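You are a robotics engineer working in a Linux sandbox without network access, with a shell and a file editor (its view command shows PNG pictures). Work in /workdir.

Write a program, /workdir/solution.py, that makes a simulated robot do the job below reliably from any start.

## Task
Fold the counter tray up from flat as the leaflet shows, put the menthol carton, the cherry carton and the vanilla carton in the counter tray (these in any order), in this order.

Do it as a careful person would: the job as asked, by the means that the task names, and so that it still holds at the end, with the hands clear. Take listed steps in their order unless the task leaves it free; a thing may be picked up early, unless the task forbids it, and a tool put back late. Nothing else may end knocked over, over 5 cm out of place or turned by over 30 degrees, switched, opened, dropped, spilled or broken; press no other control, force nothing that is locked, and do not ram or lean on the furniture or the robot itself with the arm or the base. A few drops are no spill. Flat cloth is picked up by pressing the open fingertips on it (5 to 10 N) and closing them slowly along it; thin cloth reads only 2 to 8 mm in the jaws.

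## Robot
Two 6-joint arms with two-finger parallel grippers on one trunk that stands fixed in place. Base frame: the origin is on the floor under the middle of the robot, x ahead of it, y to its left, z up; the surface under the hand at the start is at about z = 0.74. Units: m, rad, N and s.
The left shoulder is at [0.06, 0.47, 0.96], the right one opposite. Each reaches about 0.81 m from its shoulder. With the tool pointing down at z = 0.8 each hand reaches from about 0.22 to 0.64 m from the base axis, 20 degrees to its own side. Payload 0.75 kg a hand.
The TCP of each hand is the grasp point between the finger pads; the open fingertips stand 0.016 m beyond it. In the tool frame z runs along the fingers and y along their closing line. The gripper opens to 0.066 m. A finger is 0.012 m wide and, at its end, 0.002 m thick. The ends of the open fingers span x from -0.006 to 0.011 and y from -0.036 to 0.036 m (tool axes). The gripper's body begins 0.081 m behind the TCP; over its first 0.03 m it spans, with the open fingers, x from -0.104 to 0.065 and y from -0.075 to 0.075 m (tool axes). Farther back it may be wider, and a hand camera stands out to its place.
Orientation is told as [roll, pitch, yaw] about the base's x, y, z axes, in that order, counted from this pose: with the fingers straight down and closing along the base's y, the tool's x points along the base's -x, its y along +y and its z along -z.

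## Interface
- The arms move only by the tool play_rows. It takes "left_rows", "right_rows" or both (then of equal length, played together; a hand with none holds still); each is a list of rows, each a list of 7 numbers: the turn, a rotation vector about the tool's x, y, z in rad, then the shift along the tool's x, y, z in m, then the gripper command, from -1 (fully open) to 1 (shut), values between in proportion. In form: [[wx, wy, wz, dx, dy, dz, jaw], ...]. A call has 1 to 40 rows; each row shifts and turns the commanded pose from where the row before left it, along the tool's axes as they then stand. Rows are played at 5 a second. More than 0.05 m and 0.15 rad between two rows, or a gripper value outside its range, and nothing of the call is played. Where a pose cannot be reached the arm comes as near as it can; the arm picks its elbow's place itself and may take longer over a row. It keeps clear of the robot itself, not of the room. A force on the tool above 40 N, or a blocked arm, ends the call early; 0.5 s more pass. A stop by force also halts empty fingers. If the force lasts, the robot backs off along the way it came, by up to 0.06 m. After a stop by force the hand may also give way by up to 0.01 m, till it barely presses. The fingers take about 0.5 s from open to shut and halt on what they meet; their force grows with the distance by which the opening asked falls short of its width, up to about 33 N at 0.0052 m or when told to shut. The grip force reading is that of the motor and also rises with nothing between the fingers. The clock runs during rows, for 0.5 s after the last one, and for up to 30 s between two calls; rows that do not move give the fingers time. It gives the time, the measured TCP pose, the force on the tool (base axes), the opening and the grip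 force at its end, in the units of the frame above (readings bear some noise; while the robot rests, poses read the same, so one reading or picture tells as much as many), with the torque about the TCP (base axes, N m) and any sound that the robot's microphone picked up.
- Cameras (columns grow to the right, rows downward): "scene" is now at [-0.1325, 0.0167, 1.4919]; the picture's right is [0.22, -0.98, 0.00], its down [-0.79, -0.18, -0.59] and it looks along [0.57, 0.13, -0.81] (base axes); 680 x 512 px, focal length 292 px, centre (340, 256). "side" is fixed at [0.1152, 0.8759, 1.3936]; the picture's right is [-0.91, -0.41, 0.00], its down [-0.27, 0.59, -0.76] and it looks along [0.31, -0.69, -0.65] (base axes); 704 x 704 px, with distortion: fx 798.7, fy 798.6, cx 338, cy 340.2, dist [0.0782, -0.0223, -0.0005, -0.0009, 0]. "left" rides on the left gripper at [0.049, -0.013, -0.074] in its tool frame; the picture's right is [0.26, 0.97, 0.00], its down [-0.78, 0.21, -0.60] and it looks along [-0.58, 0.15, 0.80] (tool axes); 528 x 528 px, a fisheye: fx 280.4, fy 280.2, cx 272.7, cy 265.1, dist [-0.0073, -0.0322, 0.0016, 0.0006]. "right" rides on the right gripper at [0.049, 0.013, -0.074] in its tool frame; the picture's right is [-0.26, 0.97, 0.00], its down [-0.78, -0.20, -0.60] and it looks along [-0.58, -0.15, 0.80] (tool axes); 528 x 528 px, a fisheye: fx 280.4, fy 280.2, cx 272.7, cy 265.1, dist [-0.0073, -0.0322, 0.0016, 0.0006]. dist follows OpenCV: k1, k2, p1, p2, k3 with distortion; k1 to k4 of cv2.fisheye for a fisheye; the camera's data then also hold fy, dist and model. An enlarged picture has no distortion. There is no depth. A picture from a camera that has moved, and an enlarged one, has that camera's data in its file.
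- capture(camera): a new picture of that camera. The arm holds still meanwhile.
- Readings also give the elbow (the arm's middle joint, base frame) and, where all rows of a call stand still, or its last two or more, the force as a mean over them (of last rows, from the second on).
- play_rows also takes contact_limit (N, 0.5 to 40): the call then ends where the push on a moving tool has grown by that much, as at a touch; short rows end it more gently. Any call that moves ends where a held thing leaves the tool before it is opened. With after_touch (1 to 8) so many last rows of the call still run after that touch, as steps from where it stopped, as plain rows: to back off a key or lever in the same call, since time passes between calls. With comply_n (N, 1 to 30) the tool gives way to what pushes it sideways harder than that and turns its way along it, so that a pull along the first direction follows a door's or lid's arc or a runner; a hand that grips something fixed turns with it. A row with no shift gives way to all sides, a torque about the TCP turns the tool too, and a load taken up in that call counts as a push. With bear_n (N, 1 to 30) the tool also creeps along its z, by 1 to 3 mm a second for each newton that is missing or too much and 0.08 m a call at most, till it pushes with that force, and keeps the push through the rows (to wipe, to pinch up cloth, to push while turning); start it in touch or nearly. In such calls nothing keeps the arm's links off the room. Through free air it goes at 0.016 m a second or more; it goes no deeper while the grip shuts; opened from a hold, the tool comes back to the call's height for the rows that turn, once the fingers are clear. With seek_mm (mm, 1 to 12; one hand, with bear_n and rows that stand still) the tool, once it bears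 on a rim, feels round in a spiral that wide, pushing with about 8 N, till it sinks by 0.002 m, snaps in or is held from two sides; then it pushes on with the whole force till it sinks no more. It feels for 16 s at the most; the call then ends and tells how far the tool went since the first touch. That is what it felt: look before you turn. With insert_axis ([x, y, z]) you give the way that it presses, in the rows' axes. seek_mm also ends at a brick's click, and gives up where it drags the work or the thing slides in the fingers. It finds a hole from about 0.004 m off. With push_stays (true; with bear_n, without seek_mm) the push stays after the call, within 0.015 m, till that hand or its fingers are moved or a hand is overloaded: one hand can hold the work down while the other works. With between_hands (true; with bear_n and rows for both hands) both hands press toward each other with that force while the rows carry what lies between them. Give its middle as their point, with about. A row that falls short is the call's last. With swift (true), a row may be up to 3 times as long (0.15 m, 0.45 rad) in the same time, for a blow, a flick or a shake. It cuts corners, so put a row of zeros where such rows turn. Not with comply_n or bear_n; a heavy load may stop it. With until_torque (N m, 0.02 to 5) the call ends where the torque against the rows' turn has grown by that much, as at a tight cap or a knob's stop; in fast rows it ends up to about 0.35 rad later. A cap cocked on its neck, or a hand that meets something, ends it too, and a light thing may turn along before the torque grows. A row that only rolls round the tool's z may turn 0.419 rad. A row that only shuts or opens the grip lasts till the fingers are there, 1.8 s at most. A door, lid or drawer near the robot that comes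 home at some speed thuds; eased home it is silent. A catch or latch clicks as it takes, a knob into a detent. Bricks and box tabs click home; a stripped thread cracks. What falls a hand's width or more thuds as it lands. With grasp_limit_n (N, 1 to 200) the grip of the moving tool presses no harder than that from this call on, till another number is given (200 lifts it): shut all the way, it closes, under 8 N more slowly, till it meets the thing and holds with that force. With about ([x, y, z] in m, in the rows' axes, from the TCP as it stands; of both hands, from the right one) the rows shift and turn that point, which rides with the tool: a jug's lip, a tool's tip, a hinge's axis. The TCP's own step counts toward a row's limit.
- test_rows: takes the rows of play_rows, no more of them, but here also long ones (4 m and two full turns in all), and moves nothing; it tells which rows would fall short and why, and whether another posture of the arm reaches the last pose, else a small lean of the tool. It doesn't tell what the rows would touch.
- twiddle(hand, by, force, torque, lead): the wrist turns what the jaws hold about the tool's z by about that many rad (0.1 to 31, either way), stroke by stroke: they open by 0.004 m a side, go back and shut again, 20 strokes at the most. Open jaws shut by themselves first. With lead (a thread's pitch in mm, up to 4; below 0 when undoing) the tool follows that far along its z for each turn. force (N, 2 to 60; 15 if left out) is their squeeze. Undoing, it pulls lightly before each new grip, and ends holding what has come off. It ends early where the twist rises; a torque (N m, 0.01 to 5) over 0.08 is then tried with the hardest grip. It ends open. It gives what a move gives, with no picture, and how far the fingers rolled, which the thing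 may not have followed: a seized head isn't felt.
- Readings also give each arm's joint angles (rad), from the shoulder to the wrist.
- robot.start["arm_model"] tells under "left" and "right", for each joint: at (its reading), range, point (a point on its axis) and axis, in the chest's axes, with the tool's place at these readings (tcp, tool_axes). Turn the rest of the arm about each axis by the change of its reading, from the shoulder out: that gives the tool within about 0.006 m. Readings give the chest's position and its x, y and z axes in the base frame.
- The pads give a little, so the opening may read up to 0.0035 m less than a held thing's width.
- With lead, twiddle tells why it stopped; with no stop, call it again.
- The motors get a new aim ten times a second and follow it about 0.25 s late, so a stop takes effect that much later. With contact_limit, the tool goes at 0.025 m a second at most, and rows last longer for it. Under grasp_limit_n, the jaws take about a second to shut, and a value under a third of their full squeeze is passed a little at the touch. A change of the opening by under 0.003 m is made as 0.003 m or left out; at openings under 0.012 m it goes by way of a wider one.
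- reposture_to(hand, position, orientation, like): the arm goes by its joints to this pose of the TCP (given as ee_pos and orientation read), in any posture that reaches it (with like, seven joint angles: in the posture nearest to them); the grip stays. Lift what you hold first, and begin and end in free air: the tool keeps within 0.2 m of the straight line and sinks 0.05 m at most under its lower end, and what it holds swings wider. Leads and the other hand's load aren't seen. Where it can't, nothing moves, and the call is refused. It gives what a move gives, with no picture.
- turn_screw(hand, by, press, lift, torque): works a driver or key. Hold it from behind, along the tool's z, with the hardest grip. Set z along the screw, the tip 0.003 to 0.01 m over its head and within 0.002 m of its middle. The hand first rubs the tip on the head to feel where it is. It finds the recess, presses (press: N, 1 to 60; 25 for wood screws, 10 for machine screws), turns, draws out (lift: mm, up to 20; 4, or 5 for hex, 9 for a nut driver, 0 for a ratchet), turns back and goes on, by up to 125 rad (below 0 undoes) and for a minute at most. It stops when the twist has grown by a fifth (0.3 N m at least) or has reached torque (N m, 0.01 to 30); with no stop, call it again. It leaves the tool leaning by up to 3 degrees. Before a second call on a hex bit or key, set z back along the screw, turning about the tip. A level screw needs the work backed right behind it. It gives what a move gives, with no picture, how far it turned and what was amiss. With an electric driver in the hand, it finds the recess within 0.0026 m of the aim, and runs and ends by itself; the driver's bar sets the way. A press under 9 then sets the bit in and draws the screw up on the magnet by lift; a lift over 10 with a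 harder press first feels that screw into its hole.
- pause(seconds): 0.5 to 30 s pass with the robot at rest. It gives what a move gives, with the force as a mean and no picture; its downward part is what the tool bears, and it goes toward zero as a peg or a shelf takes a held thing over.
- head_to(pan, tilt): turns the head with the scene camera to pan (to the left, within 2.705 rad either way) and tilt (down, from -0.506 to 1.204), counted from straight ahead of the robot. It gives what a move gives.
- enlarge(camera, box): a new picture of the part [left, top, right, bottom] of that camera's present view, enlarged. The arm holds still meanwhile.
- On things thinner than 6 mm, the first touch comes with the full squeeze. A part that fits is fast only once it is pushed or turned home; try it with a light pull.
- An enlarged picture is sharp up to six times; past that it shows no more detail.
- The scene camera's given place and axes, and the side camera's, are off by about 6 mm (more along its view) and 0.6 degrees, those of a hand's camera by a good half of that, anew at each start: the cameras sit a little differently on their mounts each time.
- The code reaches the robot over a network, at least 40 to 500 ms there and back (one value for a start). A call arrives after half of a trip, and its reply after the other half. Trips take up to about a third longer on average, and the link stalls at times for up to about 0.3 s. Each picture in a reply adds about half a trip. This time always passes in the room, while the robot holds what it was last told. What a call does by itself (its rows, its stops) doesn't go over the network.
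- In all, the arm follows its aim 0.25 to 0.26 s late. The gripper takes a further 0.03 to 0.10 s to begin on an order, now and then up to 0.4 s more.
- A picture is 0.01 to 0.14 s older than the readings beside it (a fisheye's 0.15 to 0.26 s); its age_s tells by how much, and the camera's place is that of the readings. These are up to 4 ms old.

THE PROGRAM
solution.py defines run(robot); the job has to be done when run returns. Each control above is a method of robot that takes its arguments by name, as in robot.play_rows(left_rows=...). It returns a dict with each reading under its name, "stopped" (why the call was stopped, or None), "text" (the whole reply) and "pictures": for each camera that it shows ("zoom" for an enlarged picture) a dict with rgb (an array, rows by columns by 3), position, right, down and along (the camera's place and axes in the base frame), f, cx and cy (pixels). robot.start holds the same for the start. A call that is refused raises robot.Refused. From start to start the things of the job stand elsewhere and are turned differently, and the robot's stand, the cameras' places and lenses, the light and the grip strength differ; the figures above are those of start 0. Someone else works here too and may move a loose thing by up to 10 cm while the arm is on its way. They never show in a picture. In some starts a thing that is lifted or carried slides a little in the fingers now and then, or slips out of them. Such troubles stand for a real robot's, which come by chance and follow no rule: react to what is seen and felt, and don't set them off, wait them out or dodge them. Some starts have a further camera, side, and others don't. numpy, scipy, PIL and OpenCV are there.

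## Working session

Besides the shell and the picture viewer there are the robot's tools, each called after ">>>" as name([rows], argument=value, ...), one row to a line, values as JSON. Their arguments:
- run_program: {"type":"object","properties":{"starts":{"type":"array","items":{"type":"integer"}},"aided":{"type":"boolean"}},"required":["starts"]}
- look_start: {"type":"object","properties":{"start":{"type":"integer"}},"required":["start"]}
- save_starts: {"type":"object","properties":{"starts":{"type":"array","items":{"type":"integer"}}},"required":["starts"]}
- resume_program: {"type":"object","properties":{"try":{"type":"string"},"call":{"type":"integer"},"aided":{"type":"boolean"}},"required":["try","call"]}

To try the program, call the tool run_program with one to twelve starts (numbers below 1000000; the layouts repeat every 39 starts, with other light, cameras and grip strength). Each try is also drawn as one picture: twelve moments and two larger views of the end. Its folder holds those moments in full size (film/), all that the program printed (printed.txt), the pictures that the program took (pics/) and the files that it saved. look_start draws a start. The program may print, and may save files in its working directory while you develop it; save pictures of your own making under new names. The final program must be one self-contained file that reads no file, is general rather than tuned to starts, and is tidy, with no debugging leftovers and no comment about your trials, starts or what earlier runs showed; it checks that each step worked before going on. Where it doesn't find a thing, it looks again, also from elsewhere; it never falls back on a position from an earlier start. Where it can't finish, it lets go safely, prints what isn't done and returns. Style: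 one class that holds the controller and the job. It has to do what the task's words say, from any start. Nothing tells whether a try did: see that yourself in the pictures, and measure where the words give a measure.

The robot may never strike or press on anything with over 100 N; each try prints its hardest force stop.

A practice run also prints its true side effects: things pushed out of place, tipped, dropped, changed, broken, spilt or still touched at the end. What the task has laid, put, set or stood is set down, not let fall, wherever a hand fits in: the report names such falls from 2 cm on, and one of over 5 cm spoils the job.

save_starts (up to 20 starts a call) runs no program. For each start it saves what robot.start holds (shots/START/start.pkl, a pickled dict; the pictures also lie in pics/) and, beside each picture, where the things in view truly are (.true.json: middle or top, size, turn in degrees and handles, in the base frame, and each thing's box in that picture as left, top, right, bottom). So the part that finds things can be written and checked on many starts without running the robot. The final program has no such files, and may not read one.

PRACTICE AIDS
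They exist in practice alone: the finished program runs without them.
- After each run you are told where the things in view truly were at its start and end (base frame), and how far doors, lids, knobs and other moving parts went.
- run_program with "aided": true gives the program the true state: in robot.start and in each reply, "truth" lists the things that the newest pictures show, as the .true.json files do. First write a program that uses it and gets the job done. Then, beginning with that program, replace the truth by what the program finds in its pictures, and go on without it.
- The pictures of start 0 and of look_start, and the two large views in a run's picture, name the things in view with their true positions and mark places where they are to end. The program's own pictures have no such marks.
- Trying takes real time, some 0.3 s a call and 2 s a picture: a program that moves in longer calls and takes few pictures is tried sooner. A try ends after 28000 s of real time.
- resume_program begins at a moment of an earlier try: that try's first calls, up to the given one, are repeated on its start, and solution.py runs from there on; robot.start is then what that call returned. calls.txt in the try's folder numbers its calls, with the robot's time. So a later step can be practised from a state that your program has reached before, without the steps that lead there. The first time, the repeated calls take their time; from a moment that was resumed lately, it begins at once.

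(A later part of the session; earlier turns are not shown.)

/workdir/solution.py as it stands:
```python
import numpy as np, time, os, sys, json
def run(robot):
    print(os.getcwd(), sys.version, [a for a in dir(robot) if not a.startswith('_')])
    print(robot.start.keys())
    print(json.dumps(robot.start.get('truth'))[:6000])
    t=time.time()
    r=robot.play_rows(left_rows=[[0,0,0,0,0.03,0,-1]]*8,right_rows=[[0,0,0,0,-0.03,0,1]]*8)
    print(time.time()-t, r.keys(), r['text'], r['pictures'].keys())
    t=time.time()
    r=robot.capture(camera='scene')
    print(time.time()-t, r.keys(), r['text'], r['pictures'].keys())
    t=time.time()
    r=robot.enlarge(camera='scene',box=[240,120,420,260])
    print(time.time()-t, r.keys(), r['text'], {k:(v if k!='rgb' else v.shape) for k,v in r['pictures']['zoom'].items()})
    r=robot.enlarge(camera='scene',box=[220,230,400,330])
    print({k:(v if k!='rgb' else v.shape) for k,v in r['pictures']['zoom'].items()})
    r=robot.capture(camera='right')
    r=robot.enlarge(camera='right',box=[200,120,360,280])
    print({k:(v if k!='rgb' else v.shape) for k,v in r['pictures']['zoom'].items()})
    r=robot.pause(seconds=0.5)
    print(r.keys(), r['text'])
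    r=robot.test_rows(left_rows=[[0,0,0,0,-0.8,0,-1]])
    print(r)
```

View /workdir/v/a.png

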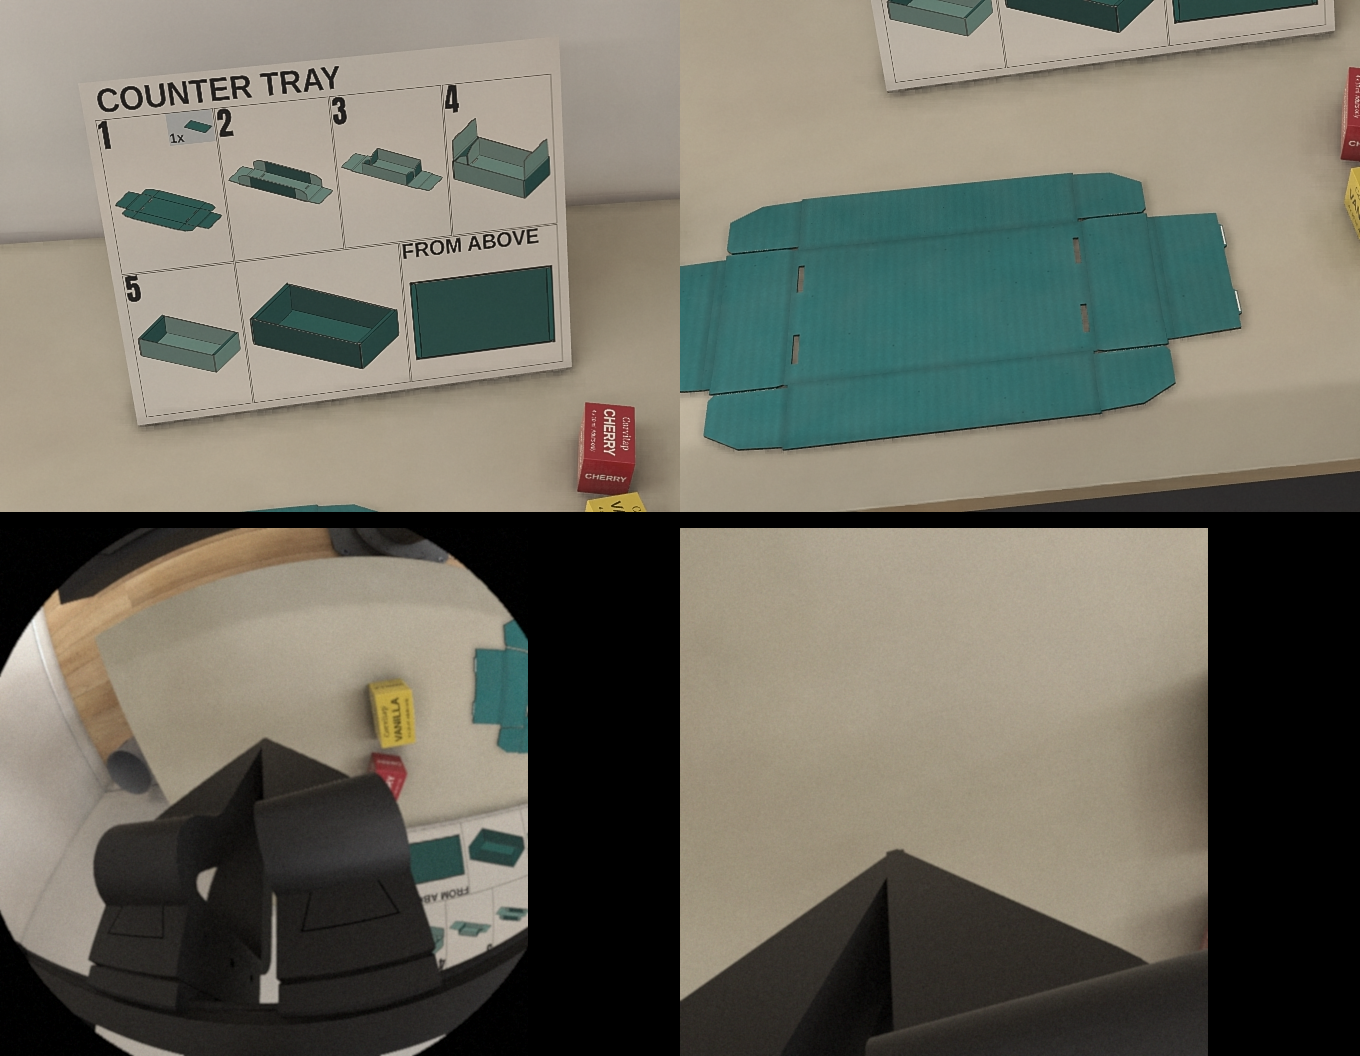

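```bash
cd /workdir; cat > lib0.py <<'E'
import numpy as np, time, json, pickle
from scipy.spatial.transform import Rotation as Rot
np.set_printoptions(precision=4, suppress=True, linewidth=200)
R0=np.diag([-1.,1,-1])
def rpy2R(o): return Rot.from_euler('xyz',o).as_matrix()@R0
def R2rpy(R): return Rot.from_matrix(R@R0).as_euler('xyz')
def rv(v): return Rot.from_rotvec(v).as_matrix()
def logR(R): return Rot.from_matrix(R).as_rotvec()
def unit(v): v=np.asarray(v,float); return v/np.linalg.norm(v)
def frame(z,y):
    z=unit(z); y=np.asarray(y,float); y=unit(y-z*(y@z)); return np.column_stack([np.cross(y,z),y,z])
class Bot:
    def __init__(s,robot):
        s.r=robot; s.last=robot.start; s.truth=robot.start.get('truth')
        s.cmd={h:s.pose(h) for h in ('left','right')}
        s.jaw={h:1-2*s.last[h+'_finger_gap']/0.066 for h in s.cmd}
        s.jaw={h:float(np.clip(v,-1,1)) for h,v in s.jaw.items()}
    def pose(s,h): return np.array(s.last[h+'_ee_pos']),rpy2R(s.last[h+'_orientation'])
    def upd(s,r):
        if 'left_ee_pos' in r: s.last=r
        s.truth=r.get('truth')
        if r.get('stopped'): print('   STOPPED',r['stopped'])
        return r
    def show(s,tag,hs=('left','right')):
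        o=f'{tag} t={s.last["t"]}'
        for h in hs:
            p,R=s.pose(h); c,C=s.cmd[h]
            o+=f' | {h[0]} p={p} e={np.round((p-c)*1000,1)} a={np.round(np.degrees(logR(R@C.T)),1)} F={s.last[h+"_force"]} g={s.last[h+"_finger_gap"]}'
        print(o)
    def play(s,paths,**kw):
        n=max(len(v) for v in paths.values())
        rows={}
        for h,v in paths.items():
            v=list(v)+[v[-1]]*(n-len(v)); p,R=s.cmd[h]; rr=[]
            for q,Q,j in v:
                rr.append([*map(float,logR(R.T@Q)),*map(float,R.T@(q-p)),float(j)]); p,R=q,Q
            rows[h]=rr; s.cmd[h]=(p,R); s.jaw[h]=v[-1][2]
        for i in range(0,n,40):
            r=s.upd(s.r.play_rows(**{h+'_rows':rr[i:i+40] for h,rr in rows.items()},**kw))
            if r['stopped']: break
        return r
    def line(s,h,p=None,R=None,jaw=None,step=0.03,astep=0.12,n=None,frm=None):
        p0,Q0=(frm or s.cmd[h])[:2]; p=p0 if p is None else np.asarray(p,float); R=Q0 if R is None else R
        jaw=s.jaw[h] if jaw is None else jaw
        w=logR(Q0.T@R)
        n=n or max(1,int(np.ceil(max(np.linalg.norm(p-p0)/step,np.linalg.norm(w)/astep))))
        return [(p0+(p-p0)*k/n,Q0@rv(w*k/n),jaw) for k in range(1,n+1)]
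    def go(s,h,p=None,R=None,jaw=None,step=0.03,astep=0.12,n=None,**kw):
        return s.play({h:s.line(h,p,R,jaw,step,astep,n)},**kw)
    def cap(s,c): return s.upd(s.r.capture(camera=c))['pictures'][c]
    def zoom(s,c,box): return s.upd(s.r.enlarge(camera=c,box=[int(b) for b in box]))['pictures']['zoom']
    def thing(s,n):
        for t in s.truth or []:
            if t['name']==n: return t
    def angles(s):
        t=s.thing('counter tray')
        return ((str(t['centre'])+f" yaw {t['yaw']} tilt {t['tilt']} ") if t else '')+' '.join(''.join(w[0] for w in t['name'].split()[2:])+f"={t['now']:.0f}" for t in sorted(s.truth,key=lambda t:t['name']) if 'now' in t)
    def zoom_at(s,c,p,half):
        pic=s.r.start['pictures'].get(c) if not hasattr(s,'pics') or c not in s.pics else s.pics[c]
        d=np.asarray(p)-pic['position']; z=d@pic['along']
        x=pic['cx']+pic['f']*(d@pic['right'])/z; y=pic['cy']+pic['f']*(d@pic['down'])/z; w=pic['f']*half/z
        H,W=pic['rgb'].shape[:2]
        return s.zoom(c,[max(0,x-w),max(0,y-w*H/W),min(W,x+w),min(H,y+w*H/W)])
E
cat > e1.py <<'E'
def run(robot):
    b=Bot(robot)
    b.show('start')
    for i in range(3):
        b.go('right',n=2); b.show('zero',['right'])
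    D=rpy2R([0,0,0])
    b.go('right',[0.40,-0.16,0.85],D,1); b.show('go',['right'])
    for i in range(3):
        b.go('right',n=2); b.show('zero',['right'])
    for z in [0.78,0.77,0.765,0.76,0.756,0.752,0.748,0.744,0.740,0.735,0.73]:
        r=b.go('right',[0.40,-0.18,z],step=0.01); b.show(f'z{z}',['right'])
    for i in range(3):
        b.go('right',n=2); b.show('zero',['right'])
    b.zoom_at('scene',[0.4,-0.18,0.76],0.08); b.zoom_at('side',[0.4,-0.18,0.76],0.08); b.cap('right')
    b.go('left',[0.35,0.2,0.9]); b.show('leftmove')
    b.go('right',[0.40,-0.18,0.80]); b.show('up',['right'])
    for k in range(6):
        b.go('right',[0.40+0.002*(k+1),-0.18,0.80]); b.show('dx',['right'])
    for k in range(6):
        b.go('right',[0.412-0.002*(k+1),-0.18,0.80]); b.show('-dx',['right'])
    r=b.go('right',[0.40,-0.18,0.72],step=0.004,contact_limit=3); b.show('cl',['right']); print(r['text'])
    b.go('right',n=2); b.show('zero',['right'])
    b.go('right',b.cmd['right'][0]+[0,0,0.05]); b.show('up',['right'])
    r=b.go('right',n=15,bear_n=5); b.show('bear',['right']); print(r['text'])
E
cat lib0.py e1.py > solution.py
cat > lastrun.sh <<'E'
#!/bin/bash
ls -d /workdir/runs/* | tail -${1:-1}
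E
chmod +x lastrun.sh
```

```text
(no output)
```

>>> run_program(starts=[3], aided=true)

```text
start 3: the program ran to its end; ended at 47 s after 42 calls; force stops 1, the hardest at 54 N; side effects: none; picture: runs/004_start3/film.png
truly, at the start (base frame, m): counter tray middle [0.397, 0.087, 0.741], turned 91.0 degrees; menthol carton middle [0.468, 0.365, 0.762], turned -32.0 degrees; counter tray inside top [0.393, 0.087, 0.743], turned 91.0 degrees; cherry carton middle [0.533, -0.284, 0.762], turned 166.0 degrees; vanilla carton middle [0.426, -0.271, 0.762], turned -174.0 degrees; counter tray left inner wall middle [0.4, -0.114, 0.741], turned to 0.0 degrees (shut 90.0, open 0.0); counter tray left back ear middle [0.312, -0.054, 0.741], turned to 0.0 degrees (shut 90.0, open 0.0); counter tray left wall top middle [0.4, -0.085, 0.741], turned to 0.0 degrees (shut 90.0, open 0.0); counter tray left outer wall middle [0.399, -0.055, 0.741], turned to 0.0 degrees (shut 90.0, open 0.0); counter tray right outer wall middle [0.394, 0.23, 0.741], turned to 0.0 degrees (shut 90.0, open 0.0); counter tray right wall top middle [0.393, 0.26, 0.741], turned to 0.0 degrees (shut 90.0, open 0.0); counter tray right back ear middle [0.307, 0.225, 0.741], turned to 0.0 degrees (shut 90.0, open 0.0); counter tray right inner wall middle [0.393, 0.289, 0.741], turned to 0.0 degrees (shut 90.0, open 0.0); counter tray right front ear middle [0.481, 0.228, 0.741], turned to 0.0 degrees (shut 90.0, open 0.0); counter tray left front ear middle [0.486, -0.051, 0.741], turned to 0.0 degrees (shut 90.0, open 0.0); counter tray back wall middle [0.308, 0.086, 0.741], turned to 0.0 degrees (shut 90.0, open 0.0)
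truly, at the end (base frame, m): counter tray middle [0.397, 0.087, 0.741], turned 91.0 degrees; menthol carton middle [0.468, 0.365, 0.762], turned -32.0 degrees; counter tray inside top [0.393, 0.087, 0.743], turned 91.0 degrees; cherry carton middle [0.533, -0.284, 0.762], turned 166.0 degrees; vanilla carton middle [0.426, -0.271, 0.762], turned -174.0 degrees; counter tray left inner wall middle [0.4, -0.114, 0.741], turned to 0.0 degrees (shut 90.0, open 0.0); counter tray left wall top middle [0.4, -0.085, 0.741], turned to 0.0 degrees (shut 90.0, open 0.0); counter tray left outer wall middle [0.399, -0.055, 0.741], turned to 0.0 degrees (shut 90.0, open 0.0); counter tray left front ear middle [0.486, -0.051, 0.741], turned to 0.0 degrees (shut 90.0, open 0.0); counter tray right outer wall middle [0.394, 0.23, 0.741], turned to 0.0 degrees (shut 90.0, open 0.0); counter tray right back ear middle [0.307, 0.225, 0.741], turned to 0.0 degrees (shut 90.0, open 0.0); counter tray left back ear middle [0.312, -0.054, 0.741], turned to 0.0 degrees (shut 90.0, open 0.0); counter tray right wall top middle [0.393, 0.26, 0.741], turned to 0.0 degrees (shut 90.0, open 0.0); counter tray right inner wall middle [0.393, 0.289, 0.741], turned to 0.0 degrees (shut 90.0, open 0.0); counter tray back wall middle [0.308, 0.086, 0.741], turned to 0.0 degrees (shut 90.0, open 0.0); counter tray right front ear middle [0.481, 0.228, 0.741], turned to 0.0 degrees (shut 90.0, open 0.0)
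truly, parts that move: counter tray left inner wall turns from 90 (shut) to 0 (open) degrees: 0 at the start, 0 to 0 on the way, 0 at the end; counter tray left back ear turns from 90 (shut) to 0 (open) degrees: 0 at the start, 0 to 0 on the way, 0 at the end; counter tray left wall top turns from 90 (shut) to 0 (open) degrees: 0 at the start, 0 to 0 on the way, 0 at the end; counter tray left outer wall turns from 90 (shut) to 0 (open) degrees: 0 at the start, 0 to 0 on the way, 0 at the end; counter tray right outer wall turns from 90 (shut) to 0 (open) degrees: 0 at the start, 0 to 0 on the way, 0 at the end; counter tray right wall top turns from 90 (shut) to 0 (open) degrees: 0 at the start, 0 to 0 on the way, 0 at the end; counter tray right back ear turns from 90 (shut) to 0 (open) degrees: 0 at the start, 0 to 0 on the way, 0 at the end; counter tray right inner wall turns from 90 (shut) to 0 (open) degrees: 0 at the start, 0 to 0 on the way, 0 at the end
w 6 (right hand): the force on the tool changed by as much as was asked; the commanded pose now lies on the row's line, as far along as the tool got
cl t=41.1 | r p=[ 0.4044 -0.1751  0.8157] e=[ 4.4  4.9 95.7] a=[ 1.3 -1.   0.4] F=[0.8, 0.5, -1.5] g=0.0
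t: 41.1
left_ee_pos: [0.3518, 0.1995, 0.9052]
left_orientation: [0.002, 0.0, -0.002]
left_force: [-0.2, 0.5, 0.3]
left_wrist_torque: [-0.04, 0.07, 0.03]
left_finger_gap: 0.0661
left_finger_force: 0.0
left_joint angles: [0.749, 0.239, 0.0, 1.789, -0.002, 1.117, 0.745]
left_elbow: [0.1551, 0.3821, 1.2369]
right_ee_pos: [0.4044, -0.1751, 0.8157]
right_orientation: [0.023, -0.018, 0.007]
right_force: [0.8, 0.5, -1.5]
right_wrist_torque: [0.14, -0.11, -0.03]
right_finger_gap: 0.0
right_finger_force: 0.1
right_joint angles: [0.707, 0.529, 0.0, 1.656, 0.009, 0.929, 0.693]
right_elbow: [0.2141, -0.338, 1.1889]
right joints allow a turn about the tool's z of: [2.269, -3.665]
chest position: [-0.0002, -0.0, 0.9602]
chest axes: [[1.0, 0.0, 0.0], [0.0, 1.0, 0.0], [0.0, 0.0, 1.0]]
head pan, tilt: [-0.112, 0.859]
stops so far: 1, the hardest at 54 N
stopped in row 6 (right hand): the force on the tool changed by as much as was asked; the commanded pose now lies on the row's line, as far along as the tool got
zero t=42.2 | r p=[ 0.4043 -0.1751  0.8157] e=[ 4.3  4.9 95.7] a=[ 1.3 -1.   0.4] F=[-0.1, 0.6, -0.7] g=0.0
up t=43.3 | r p=[ 0.3985 -0.1795  0.8553] e=[-1.5  0.5 85.3] a=[0.3 0.1 0.5] F=[0.0, -0.5, -4.4] g=0.0
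bear t=47.0 | r p=[ 0.4037 -0.1737  0.8292] e=[ 3.7  6.3 59.2] a=[ 1.8 -1.6  0.5] F=[1.3, 1.2, 3.3] g=0.0
t: 47.0
left_ee_pos: [0.3518, 0.1992, 0.9052]
left_orientation: [0.002, 0.0, -0.004]
left_force: [-1.0, 0.9, 0.3]
left_mean force: [-0.29, 0.72, 0.11]
left_wrist_torque: [-0.03, 0.02, -0.01]
left_finger_gap: 0.0661
left_finger_force: 0.1
left_joint angles: [0.749, 0.239, 0.0, 1.787, -0.002, 1.117, 0.747]
left_elbow: [0.1542, 0.382, 1.237]
right_ee_pos: [0.4037, -0.1737, 0.8292]
right_orientation: [0.032, -0.028, 0.009]
right_force: [1.3, 1.2, 3.3]
right_mean force: [1.57, 1.3, 1.54]
right_wrist_torque: [-0.16, 0.21, 0.01]
right_finger_gap: 0.0
right_finger_force: 0.2
right_joint angles: [0.709, 0.499, 0.0, 1.658, 0.007, 0.942, 0.693]
right_elbow: [0.2089, -0.3431, 1.1952]
right joints allow a turn about the tool's z of: [2.269, -3.665]
chest position: [-0.0002, -0.0, 0.9602]
chest axes: [[1.0, 0.0, 0.0], [0.0, 1.0, 0.0], [0.0, 0.0, 1.0]]
head pan, tilt: [-0.112, 0.859]
stops so far: 1, the hardest at 54 N
```

```bash
cd /workdir; cat $(./lastrun.sh)/printed.txt | grep -v -E "^(left|chest|head|right_(elb|joint|fin|wri))"
```

```text
start t=0.0 | l p=[0.3623 0.2082 1.0207] e=[0. 0. 0.] a=[0. 0. 0.] F=[-0.5, 0.9, -1.1] g=0.0661 | r p=[ 0.3297 -0.1275  0.9998] e=[0. 0. 0.] a=[0. 0. 0.] F=[0.4, -0.4, 0.0] g=0.0661
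zero t=1.1 | r p=[ 0.3296 -0.1274  0.9999] e=[-0.1  0.1  0.1] a=[ 0.1  0.  -0. ] F=[-4.1, -3.8, -2.7] g=0.0661
zero t=2.2 | r p=[ 0.3297 -0.1273  1.0001] e=[0.  0.2 0.3] a=[ 0.1  0.  -0. ] F=[-3.8, -3.8, -3.4] g=0.0661
zero t=3.3 | r p=[ 0.3298 -0.1273  1.0002] e=[0.1 0.2 0.4] a=[ 0.1  0.  -0.1] F=[-3.3, -3.5, -2.1] g=0.0661
go t=5.2 | r p=[ 0.4018 -0.1567  0.8558] e=[1.8 3.3 5.8] a=[ 0.6 -0.4  0.1] F=[0.4, 1.5, 2.9] g=0.0
zero t=6.4 | r p=[ 0.4022 -0.157   0.8549] e=[2.2 3.  4.9] a=[ 0.6 -0.4  0.1] F=[0.0, 0.2, 2.6] g=0.0
zero t=7.5 | r p=[ 0.4021 -0.1572  0.8546] e=[2.1 2.8 4.6] a=[ 0.6 -0.4  0.1] F=[-0.5, 0.6, 3.3] g=0.0
zero t=8.6 | r p=[ 0.4021 -0.1573  0.8544] e=[2.1 2.7 4.4] a=[ 0.6 -0.3  0.1] F=[0.3, 0.9, 2.1] g=0.0
z0.78 t=10.9 | r p=[ 0.4027 -0.1752  0.7873] e=[2.7 4.8 7.3] a=[ 0.7 -0.4  0.1] F=[1.6, 1.6, 2.1] g=0.0
z0.77 t=12.1 | r p=[ 0.4024 -0.1753  0.7773] e=[2.4 4.7 7.3] a=[ 0.7 -0.4  0.1] F=[0.6, 1.5, 2.8] g=0.0
z0.765 t=13.0 | r p=[ 0.4023 -0.1755  0.7717] e=[2.3 4.5 6.7] a=[ 0.7 -0.4  0.1] F=[1.5, 1.9, 3.0] g=0.0
z0.76 t=14.0 | r p=[ 0.402 -0.176  0.766] e=[2. 4. 6.] a=[ 0.6 -0.3  0.1] F=[-0.1, 0.8, 2.2] g=0.0
z0.756 t=14.9 | r p=[ 0.4019 -0.176   0.7603] e=[1.9 4.  4.3] a=[ 0.6 -0.3  0. ] F=[-1.2, -0.6, 2.1] g=0.0
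z0.752 t=15.9 | r p=[ 0.4019 -0.1758  0.758 ] e=[1.9 4.2 6. ] a=[ 0.6 -0.3  0.1] F=[-0.8, -0.9, 5.3] g=0.0
z0.748 t=16.8 | r p=[ 0.4019 -0.1758  0.7579] e=[1.9 4.2 9.9] a=[ 0.6 -0.4  0.1] F=[-2.7, -3.2, 11.6] g=0.0
z0.744 t=17.7 | r p=[ 0.402  -0.1757  0.7578] e=[ 2.   4.3 13.8] a=[ 0.7 -0.4  0.1] F=[-8.5, -7.4, 19.2] g=0.0
z0.74 t=18.6 | r p=[ 0.4021 -0.1757  0.7577] e=[ 2.1  4.3 17.7] a=[ 0.7 -0.4  0.2] F=[-11.5, -10.2, 25.1] g=0.0
z0.735 t=19.5 | r p=[ 0.4021 -0.1756  0.7576] e=[ 2.1  4.4 22.6] a=[ 0.7 -0.4  0.3] F=[-15.7, -12.0, 32.0] g=0.0
   STOPPED stopped in row 1 (right hand): the force on the tool passed its limit at 54 N (the readings are from after the stop); the commanded pose is now the measured one
z0.73 t=20.6 | r p=[ 0.4013 -0.1756  0.7572] e=[ 1.3  4.4 27.2] a=[-1.5 -1.9  3.4] F=[-8.3, -7.3, 23.4] g=0.0
zero t=21.7 | r p=[ 0.4023 -0.1763  0.7581] e=[ 2.3  3.7 28.1] a=[ 0.5 -0.3  0.5] F=[1.4, 0.5, 3.3] g=0.0
zero t=22.8 | r p=[ 0.4023 -0.1763  0.7581] e=[ 2.3  3.7 28.1] a=[ 0.5 -0.3  0.5] F=[0.9, 0.6, 2.4] g=0.0
zero t=23.9 | r p=[ 0.4023 -0.1763  0.7581] e=[ 2.3  3.7 28.1] a=[ 0.5 -0.3  0.4] F=[0.9, -0.7, 2.8] g=0.0
up t=27.9 | r p=[ 0.3985 -0.1806  0.8154] e=[-1.5 -0.6 15.4] a=[-0.2  0.7  0.4] F=[0.1, -0.7, -4.2] g=0.0
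dx t=28.8 | r p=[ 0.3999 -0.1794  0.8177] e=[-2.1  0.6 17.7] a=[-0.1  0.5  0.4] F=[-2.2, -0.2, -4.4] g=0.0
dx t=29.7 | r p=[ 0.4018 -0.1789  0.8197] e=[-2.2  1.1 19.7] a=[-0.   0.4  0.4] F=[-2.3, -0.7, -4.3] g=0.0
dx t=30.7 | r p=[ 0.4042 -0.1776  0.8225] e=[-1.8  2.4 22.5] a=[0.2 0.2 0.4] F=[-3.2, -2.1, -1.5] g=0.0
dx t=31.6 | r p=[ 0.4072 -0.1777  0.8247] e=[-0.8  2.3 24.7] a=[0.3 0.  0.3] F=[-3.9, -1.5, -1.6] g=0.0
dx t=32.5 | r p=[ 0.4103 -0.1776  0.8265] e=[ 0.3  2.4 26.5] a=[ 0.6 -0.2  0.3] F=[-5.0, -3.2, -1.1] g=0.0
dx t=33.5 | r p=[ 0.4131 -0.1763  0.8297] e=[ 1.1  3.7 29.7] a=[ 0.8 -0.5  0.3] F=[-5.7, -4.0, -0.4] g=0.0
-dx t=34.4 | r p=[ 0.4132 -0.1762  0.8298] e=[ 3.2  3.8 29.8] a=[ 0.8 -0.5  0.3] F=[1.4, 0.9, 0.5] g=0.0
-dx t=35.3 | r p=[ 0.4106 -0.1765  0.8281] e=[ 2.6  3.5 28.1] a=[ 0.6 -0.3  0.4] F=[4.6, 2.0, -0.7] g=0.0
-dx t=36.2 | r p=[ 0.4096 -0.1773  0.8269] e=[ 3.6  2.7 26.9] a=[ 0.5 -0.1  0.4] F=[4.8, 3.0, 1.5] g=0.0
-dx t=37.2 | r p=[ 0.4071 -0.1771  0.8252] e=[ 3.1  2.9 25.2] a=[0.4 0.  0.4] F=[4.7, 3.5, -0.2] g=0.0
-dx t=38.1 | r p=[ 0.404  -0.1777  0.8227] e=[ 2.   2.3 22.7] a=[0.2 0.2 0.4] F=[5.1, 4.2, 0.1] g=0.0
-dx t=39.0 | r p=[ 0.4021 -0.1773  0.8218] e=[ 2.1  2.7 21.8] a=[0.1 0.4 0.4] F=[6.7, 5.1, -0.4] g=0.0
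   STOPPED stopped in row 6 (right hand): the force on the tool changed by as much as was asked; the commanded pose now lies on the row's line, as far along as the tool got
cl t=41.1 | r p=[ 0.4044 -0.1751  0.8157] e=[ 4.4  4.9 95.7] a=[ 1.3 -1.   0.4] F=[0.8, 0.5, -1.5] g=0.0
t: 41.1
right_ee_pos: [0.4044, -0.1751, 0.8157]
right_orientation: [0.023, -0.018, 0.007]
right_force: [0.8, 0.5, -1.5]
right joints allow a turn about the tool's z of: [2.269, -3.665]
stops so far: 1, the hardest at 54 N
stopped in row 6 (right hand): the force on the tool changed by as much as was asked; the commanded pose now lies on the row's line, as far along as the tool got
zero t=42.2 | r p=[ 0.4043 -0.1751  0.8157] e=[ 4.3  4.9 95.7] a=[ 1.3 -1.   0.4] F=[-0.1, 0.6, -0.7] g=0.0
up t=43.3 | r p=[ 0.3985 -0.1795  0.8553] e=[-1.5  0.5 85.3] a=[0.3 0.1 0.5] F=[0.0, -0.5, -4.4] g=0.0
bear t=47.0 | r p=[ 0.4037 -0.1737  0.8292] e=[ 3.7  6.3 59.2] a=[ 1.8 -1.6  0.5] F=[1.3, 1.2, 3.3] g=0.0
t: 47.0
right_ee_pos: [0.4037, -0.1737, 0.8292]
right_orientation: [0.032, -0.028, 0.009]
right_force: [1.3, 1.2, 3.3]
right_mean force: [1.57, 1.3, 1.54]
right joints allow a turn about the tool's z of: [2.269, -3.665]
stops so far: 1, the hardest at 54 N
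```

```bash
cd /workdir; cat > patch_log.py <<'E'
_LOG=open('log.txt','w')
_print=print
def print(*a): _print(*a,file=_LOG,flush=True)
E
cat > e2.py <<'E'
def run(robot):
    b=Bot(robot)
    b.go('left',[0.35,0.5,1.0])
    r=b.upd(robot.head_to(pan=0,tilt=0.6)); 
    b.pics={'scene':b.cap('scene')}
    pic=b.pics['scene']; P=np.array([0.33,-0.05,1.02])
    a=unit(P-pic['position']); y=np.array([0,1.,0]); z=np.cross(a,y); z=-z if z[2]>0 else z
    out=[]
    for name,R,j in [('a',frame(z,y),1),('b',frame(z,y),-1),('c',frame(z,a),1),('d',frame(z,-a),1)]:
        b.go('right',P,R,j); b.go('right',n=3); b.show(name)
        p,Q=b.pose('right')
        pz=b.zoom_at('scene',p-0.075*Q[:,2],0.16)
        out.append((pz,p,Q))
    pickle.dump(out,open('out.pkl','wb'))
E
cat patch_log.py lib0.py e2.py > solution.py
```

```text
(no output)
```

>>> run_program(starts=[3])

```text
start 3: the program ran to its end; ended at 24 s after 15 calls; force stops 0; side effects: none; picture: runs/005_start3/film.png
truly, at the start (base frame, m): counter tray middle [0.397, 0.087, 0.741], turned 91.0 degrees; menthol carton middle [0.468, 0.365, 0.762], turned -32.0 degrees; counter tray inside top [0.393, 0.087, 0.743], turned 91.0 degrees; cherry carton middle [0.533, -0.284, 0.762], turned 166.0 degrees; vanilla carton middle [0.426, -0.271, 0.762], turned -174.0 degrees; counter tray left inner wall middle [0.4, -0.114, 0.741], turned to 0.0 degrees (shut 90.0, open 0.0); counter tray left back ear middle [0.312, -0.054, 0.741], turned to 0.0 degrees (shut 90.0, open 0.0); counter tray left wall top middle [0.4, -0.085, 0.741], turned to 0.0 degrees (shut 90.0, open 0.0); counter tray left outer wall middle [0.399, -0.055, 0.741], turned to 0.0 degrees (shut 90.0, open 0.0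); counter tray right outer wall middle [0.394, 0.23, 0.741], turned to 0.0 degrees (shut 90.0, open 0.0); counter tray right wall top middle [0.393, 0.26, 0.741], turned to 0.0 degrees (shut 90.0, open 0.0); counter tray right back ear middle [0.307, 0.225, 0.741], turned to 0.0 degrees (shut 90.0, open 0.0); counter tray right inner wall middle [0.393, 0.289, 0.741], turned to 0.0 degrees (shut 90.0, open 0.0); counter tray right front ear middle [0.481, 0.228, 0.741], turned to 0.0 degrees (shut 90.0, open 0.0); counter tray left front ear middle [0.486, -0.051, 0.741], turned to 0.0 degrees (shut 90.0, open 0.0); counter tray back wall middle [0.308, 0.086, 0.741], turned to 0.0 degrees (shut 90.0, open 0.0)
truly, at the end (base frame, m): counter tray middle [0.397, 0.087, 0.741], turned 91.0 degrees; menthol carton middle [0.468, 0.365, 0.762], turned -32.0 degrees; counter tray inside top [0.393, 0.087, 0.743], turned 91.0 degrees; cherry carton middle [0.533, -0.284, 0.762], turned 166.0 degrees; vanilla carton middle [0.426, -0.271, 0.762], turned -174.0 degrees; counter tray left back ear middle [0.312, -0.054, 0.741], turned to 0.0 degrees (shut 90.0, open 0.0); counter tray left outer wall middle [0.399, -0.055, 0.741], turned to 0.0 degrees (shut 90.0, open 0.0); counter tray left wall top middle [0.4, -0.085, 0.741], turned to 0.0 degrees (shut 90.0, open 0.0); counter tray left inner wall middle [0.4, -0.114, 0.741], turned to 0.0 degrees (shut 90.0, open 0.0); counter tray back wall middle [0.308, 0.086, 0.741], turned to 0.0 degrees (shut 90.0, open 0.0); counter tray left front ear middle [0.486, -0.051, 0.741], turned to 0.0 degrees (shut 90.0, open 0.0); counter tray right inner wall middle [0.393, 0.289, 0.741], turned to 0.0 degrees (shut 90.0, open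 0.0); counter tray front wall middle [0.485, 0.089, 0.741], turned to 0.0 degrees (shut 90.0, open 0.0); counter tray right wall top middle [0.393, 0.26, 0.741], turned to 0.0 degrees (shut 90.0, open 0.0); counter tray right outer wall middle [0.394, 0.23, 0.741], turned to 0.0 degrees (shut 90.0, open 0.0); counter tray right back ear middle [0.307, 0.225, 0.741], turned to 0.0 degrees (shut 90.0, open 0.0)
truly, parts that move: counter tray left inner wall turns from 90 (shut) to 0 (open) degrees: 0 at the start, 0 to 0 on the way, 0 at the end; counter tray left back ear turns from 90 (shut) to 0 (open) degrees: 0 at the start, 0 to 0 on the way, 0 at the end; counter tray left wall top turns from 90 (shut) to 0 (open) degrees: 0 at the start, 0 to 0 on the way, 0 at the end; counter tray left outer wall turns from 90 (shut) to 0 (open) degrees: 0 at the start, 0 to 0 on the way, 0 at the end; counter tray right outer wall turns from 90 (shut) to 0 (open) degrees: 0 at the start, 0 to 0 on the way, 0 at the end; counter tray right wall top turns from 90 (shut) to 0 (open) degrees: 0 at the start, 0 to 0 on the way, 0 at the end; counter tray right back ear turns from 90 (shut) to 0 (open) degrees: 0 at the start, 0 to 0 on the way, 0 at the end; counter tray right inner wall turns from 90 (shut) to 0 (open) degrees: 0 at the start, 0 to 0 on the way, 0 at the end
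```

```bash
cd /workdir; d=$(./lastrun.sh); cat $d/log.txt; python3 - <<E
import pickle,cv2,numpy as np
out=pickle.load(open('$d/out.pkl','rb'))
ims=[]
for k,(pic,p,Q) in enumerate(out):
    # resample on the tool plane, 0.33 mm/px
    ax=Q[:,1] if k<2 else Q[:,0]
    s=np.arange(-360,360)/3000; t=np.arange(-570,90)/3000
    S,T=np.meshgrid(s,t); X=p+S[...,None]*ax+T[...,None]*Q[:,2]-pic['position']
    z=X@pic['along']; u=pic['cx']+pic['f']*(X@pic['right'])/z; v=pic['cy']+pic['f']*(X@pic['down'])/z
    im=cv2.remap(pic['rgb'][...,::-1].copy(),u.astype('f4'),v.astype('f4'),cv2.INTER_CUBIC)
    im=(255*(im/255.)**0.55).astype('u1')
    for g in range(0,720,60): cv2.line(im,(g,0),(g,660),(0,0,255) if g==360 else (0,200,0),1)
    for g in range(30,660,60): cv2.line(im,(0,g),(720,g),(0,0,255) if g==570 else (0,200,0),1)
    ims.append(im)
cv2.imwrite('v/a.png',np.vstack([np.hstack(ims[:2]),np.hstack(ims[2:])]))
E
```

```text
a t=7.6 | l p=[0.3524 0.5001 0.9975] e=[ 2.4  0.1 -2.5] a=[-0.6  0.7  0.1] F=[5.2, -1.1, 1.1] g=0.0661 | r p=[ 0.3295 -0.0681  1.0175] e=[ -0.5 -18.1  -2.5] a=[  0.2 -12.    0.1] F=[-10.8, -9.4, -3.5] g=0.0
b t=10.7 | l p=[0.3524 0.5    0.9975] e=[ 2.4  0.  -2.5] a=[-0.6  0.7  0.1] F=[5.2, 0.0, 0.7] g=0.0661 | r p=[ 0.33   -0.0689  1.0172] e=[  0.  -18.9  -2.8] a=[  0.2 -11.9   0.1] F=[-10.6, -10.0, -4.0] g=0.0661
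c t=16.1 | l p=[0.3522 0.5    0.9976] e=[ 2.2  0.  -2.4] a=[-0.6  0.6  0.1] F=[4.1, 0.8, 0.2] g=0.0661 | r p=[ 0.3306 -0.0681  1.0165] e=[  0.6 -18.1  -3.5] a=[  0.3 -11.8   0.1] F=[3.1, 2.2, 2.5] g=0.0
d t=24.1 | l p=[0.352  0.5001 0.9979] e=[ 2.   0.1 -2.1] a=[-0.6  0.5  0.1] F=[2.8, 0.5, -0.5] g=0.0661 | r p=[ 0.3306 -0.0683  1.0142] e=[  0.6 -18.3  -5.8] a=[ -0.  -11.6   0. ] F=[3.8, 4.5, 2.7] g=0.0
```

View /workdir/v/a.png

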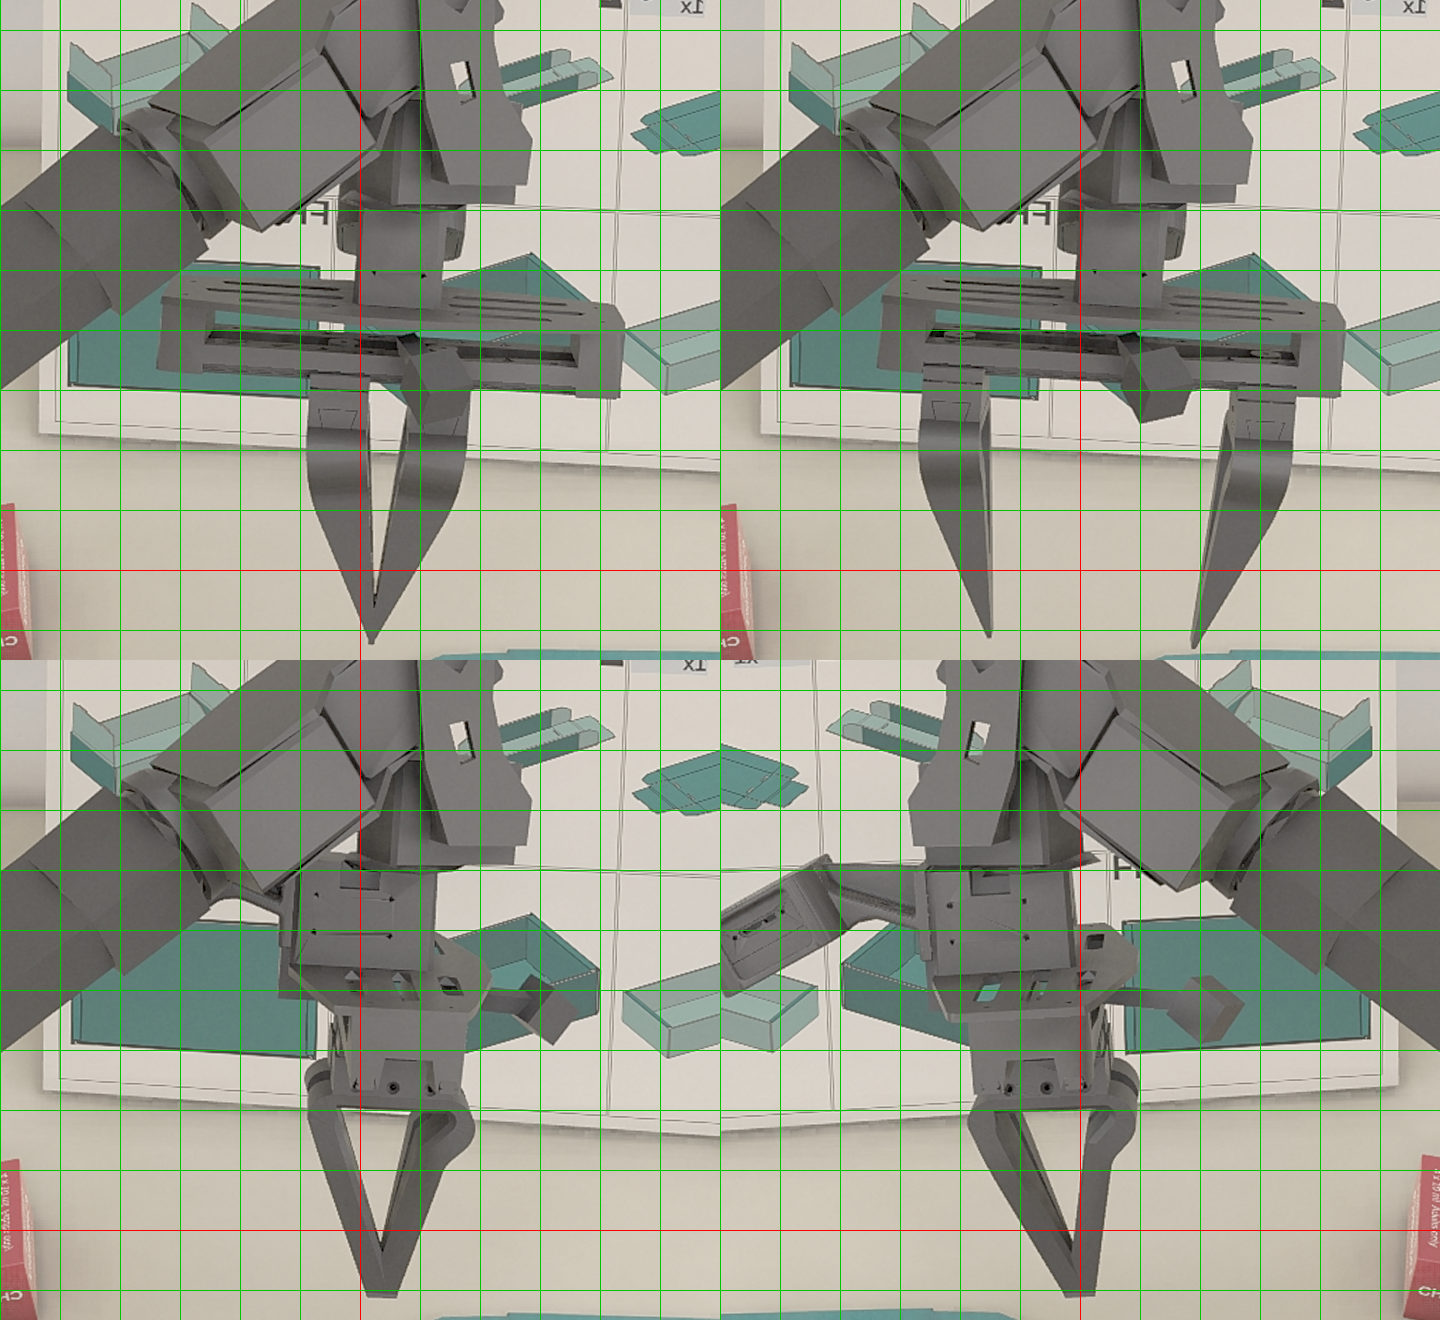

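```bash
cd /workdir; cat > e3.py <<'E'
TIP=np.array([0.002,0,0.016])
def run(robot):
    b=Bot(robot)
    t=b.thing('counter tray'); C=np.array(t['centre']); C[2]=0.74; a=np.radians(t['yaw'])
    U=np.array([np.cos(a),np.sin(a),0]); U=U*np.sign(U[1]); Z=np.array([0,0,1.]); V=np.cross(U,Z)
    W=lambda u,v,z:C+u*U+v*V+z*Z
    s,c=np.sin(np.radians(15)),np.cos(np.radians(15))
    RL=frame(-c*Z-s*U,-V)
    s,c=np.sin(np.radians(33)),np.cos(np.radians(33))
    RR=frame(-c*Z+s*V,V)
    tcp=lambda p,R:p-R@TIP
    b.play({'left':b.line('left',tcp(W(0.08,0.0,0.05),RL),RL,1),'right':b.line('right',tcp(W(-0.07,-0.135,0.05),RR),RR,1)})
    b.show('over')
    b.play({'left':b.line('left',tcp(W(0.08,0.0,-0.010),RL),step=0.01),'right':b.line('right',tcp(W(-0.07,-0.135,-0.006),RR),step=0.01)})
    b.show('down')
    def look():
        b.zoom_at('scene',W(-0.03,-0.06,0.02),0.2); print('    ',b.angles())
    look()
    for v in [-0.125,-0.12,-0.115,-0.11,-0.106]:
        b.go('right',tcp(W(-0.07,v,-0.006),RR),step=0.004); b.show(f'v{v}',['right'])
    look(); b.cap('right')
    for z in [0,0.005,0.01,0.015]:
        b.go('right',tcp(W(-0.07,-0.104,z),RR),step=0.003); b.show(f'z{z}',['right']); look()
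    for ang in [30,45,60,75,90]:
        r=0.04; A=np.radians(ang)
        b.go('right',tcp(W(-0.07,-0.061-r*np.cos(A),r*np.sin(A)),RR),step=0.005); b.show(f'a{ang}',['right']); look()
    b.go('right',tcp(W(-0.07,-0.12,0.04),RR),step=0.01); look()
    for i in range(3):
        b.upd(robot.pause(seconds=5)); print(b.angles())
    for ang in [105,120,135]:
        r=0.04; A=np.radians(ang)
        b.go('right',tcp(W(-0.07,-0.061-r*np.cos(A),r*np.sin(A)),RR),step=0.005); b.show(f'a{ang}',['right']); look()
        b.go('right',tcp(W(-0.07,-0.11,0.04),RR),step=0.01); print('rel',b.angles())
        b.upd(robot.pause(seconds=5)); print('rel',b.angles())
E
cat patch_log.py lib0.py e3.py > solution.py
cat > mont.py <<'E'
import sys,cv2,numpy as np,glob
# usage: mont.py dir pattern cols scale [indices]
d,pat,cols,sc=sys.argv[1],sys.argv[2],int(sys.argv[3]),float(sys.argv[4])
import re
fs=sorted([f for f in glob.glob(d+'/pics/*.png') if re.search(pat,f.split('/')[-1])],key=lambda f:int(f.split('/')[-1].split('_')[0]))
if len(sys.argv)>5: fs=[fs[int(i)] for i in sys.argv[5].split(',')]
ims=[]
for f in fs:
    im=cv2.imread(f); im=(255*(im/255.)**0.8).astype('u1'); im=cv2.resize(im,None,fx=sc,fy=sc,interpolation=cv2.INTER_AREA)
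    cv2.putText(im,f.split('/')[-1][:-4],(3,14),0,0.5,(0,0,255),1); ims.append(im)
H=max(i.shape[0] for i in ims); W=max(i.shape[1] for i in ims)
ims=[cv2.copyMakeBorder(i,0,H-i.shape[0],0,W-i.shape[1],0) for i in ims]
while len(ims)%cols: ims.append(np.zeros_like(ims[0]))
cv2.imwrite('/workdir/v/a.png',np.vstack([np.hstack(ims[i:i+cols]) for i in range(0,len(ims),cols)]))
print(len(fs))
E
```

```text
(no output)
```

>>> run_program(starts=[3], aided=true)

```text
start 3: the program ran to its end; ended at 80 s after 45 calls; force stops 0; side effects: none; picture: runs/006_start3/film.png
truly, at the start (base frame, m): counter tray middle [0.397, 0.087, 0.741], turned 91.0 degrees; menthol carton middle [0.468, 0.365, 0.762], turned -32.0 degrees; counter tray inside top [0.393, 0.087, 0.743], turned 91.0 degrees; cherry carton middle [0.533, -0.284, 0.762], turned 166.0 degrees; vanilla carton middle [0.426, -0.271, 0.762], turned -174.0 degrees; counter tray left inner wall middle [0.4, -0.114, 0.741], turned to 0.0 degrees (shut 90.0, open 0.0); counter tray left back ear middle [0.312, -0.054, 0.741], turned to 0.0 degrees (shut 90.0, open 0.0); counter tray left wall top middle [0.4, -0.085, 0.741], turned to 0.0 degrees (shut 90.0, open 0.0); counter tray left outer wall middle [0.399, -0.055, 0.741], turned to 0.0 degrees (shut 90.0, open 0.0); counter tray right outer wall middle [0.394, 0.23, 0.741], turned to 0.0 degrees (shut 90.0, open 0.0); counter tray right wall top middle [0.393, 0.26, 0.741], turned to 0.0 degrees (shut 90.0, open 0.0); counter tray right back ear middle [0.307, 0.225, 0.741], turned to 0.0 degrees (shut 90.0, open 0.0); counter tray right inner wall middle [0.393, 0.289, 0.741], turned to 0.0 degrees (shut 90.0, open 0.0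); counter tray right front ear middle [0.481, 0.228, 0.741], turned to 0.0 degrees (shut 90.0, open 0.0); counter tray left front ear middle [0.486, -0.051, 0.741], turned to 0.0 degrees (shut 90.0, open 0.0); counter tray back wall middle [0.308, 0.086, 0.741], turned to 0.0 degrees (shut 90.0, open 0.0)
truly, at the end (base frame, m): counter tray middle [0.397, 0.087, 0.741], turned 91.0 degrees; menthol carton middle [0.468, 0.365, 0.762], turned -32.0 degrees; counter tray inside top [0.393, 0.087, 0.743], turned 91.0 degrees; cherry carton middle [0.533, -0.284, 0.762], turned 166.0 degrees; vanilla carton middle [0.426, -0.271, 0.762], turned -174.0 degrees; counter tray right outer wall middle [0.394, 0.23, 0.741], turned to 0.0 degrees (shut 90.0, open 0.0); counter tray right wall top middle [0.393, 0.26, 0.741], turned to 0.0 degrees (shut 90.0, open 0.0); counter tray right front ear middle [0.481, 0.228, 0.741], turned to 0.0 degrees (shut 90.0, open 0.0); counter tray right back ear middle [0.307, 0.225, 0.741], turned to 0.0 degrees (shut 90.0, open 0.0); counter tray right inner wall middle [0.393, 0.289, 0.741], turned to 0.0 degrees (shut 90.0, open 0.0); counter tray back wall middle [0.308, 0.086, 0.741], turned to 0.0 degrees (shut 90.0, open 0.0); counter tray left back ear middle [0.312, -0.054, 0.741], turned to 0.0 degrees (shut 90.0, open 0.0); counter tray front wall middle [0.485, 0.089, 0.741], turned to 0.0 degrees (shut 90.0, open 0.0); counter tray left outer wall middle [0.399, -0.055, 0.741], turned to 0.0 degrees (shut 90.0, open 0.0); counter tray left wall top middle [0.4, -0.085, 0.741], turned to 0.0 degrees (shut 90.0, open 0.0); counter tray left inner wall middle [0.4, -0.114, 0.741], turned to 0.0 degrees (shut 90.0, open 0.0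)
truly, parts that move: counter tray left inner wall turns from 90 (shut) to 0 (open) degrees: 0 at the start, 0 to 0 on the way, 0 at the end; counter tray left back ear turns from 90 (shut) to 0 (open) degrees: 0 at the start, 0 to 0 on the way, 0 at the end; counter tray left wall top turns from 90 (shut) to 0 (open) degrees: 0 at the start, 0 to 0 on the way, 0 at the end; counter tray left outer wall turns from 90 (shut) to 0 (open) degrees: 0 at the start, 0 to 0 on the way, 0 at the end; counter tray right outer wall turns from 90 (shut) to 0 (open) degrees: 0 at the start, 0 to 0 on the way, 0 at the end; counter tray right wall top turns from 90 (shut) to 0 (open) degrees: 0 at the start, 0 to 0 on the way, 0 at the end; counter tray right back ear turns from 90 (shut) to 0 (open) degrees: 0 at the start, 0 to 0 on the way, 0 at the end; counter tray right inner wall turns from 90 (shut) to 0 (open) degrees: 0 at the start, 0 to 0 on the way, 0 at the end
```

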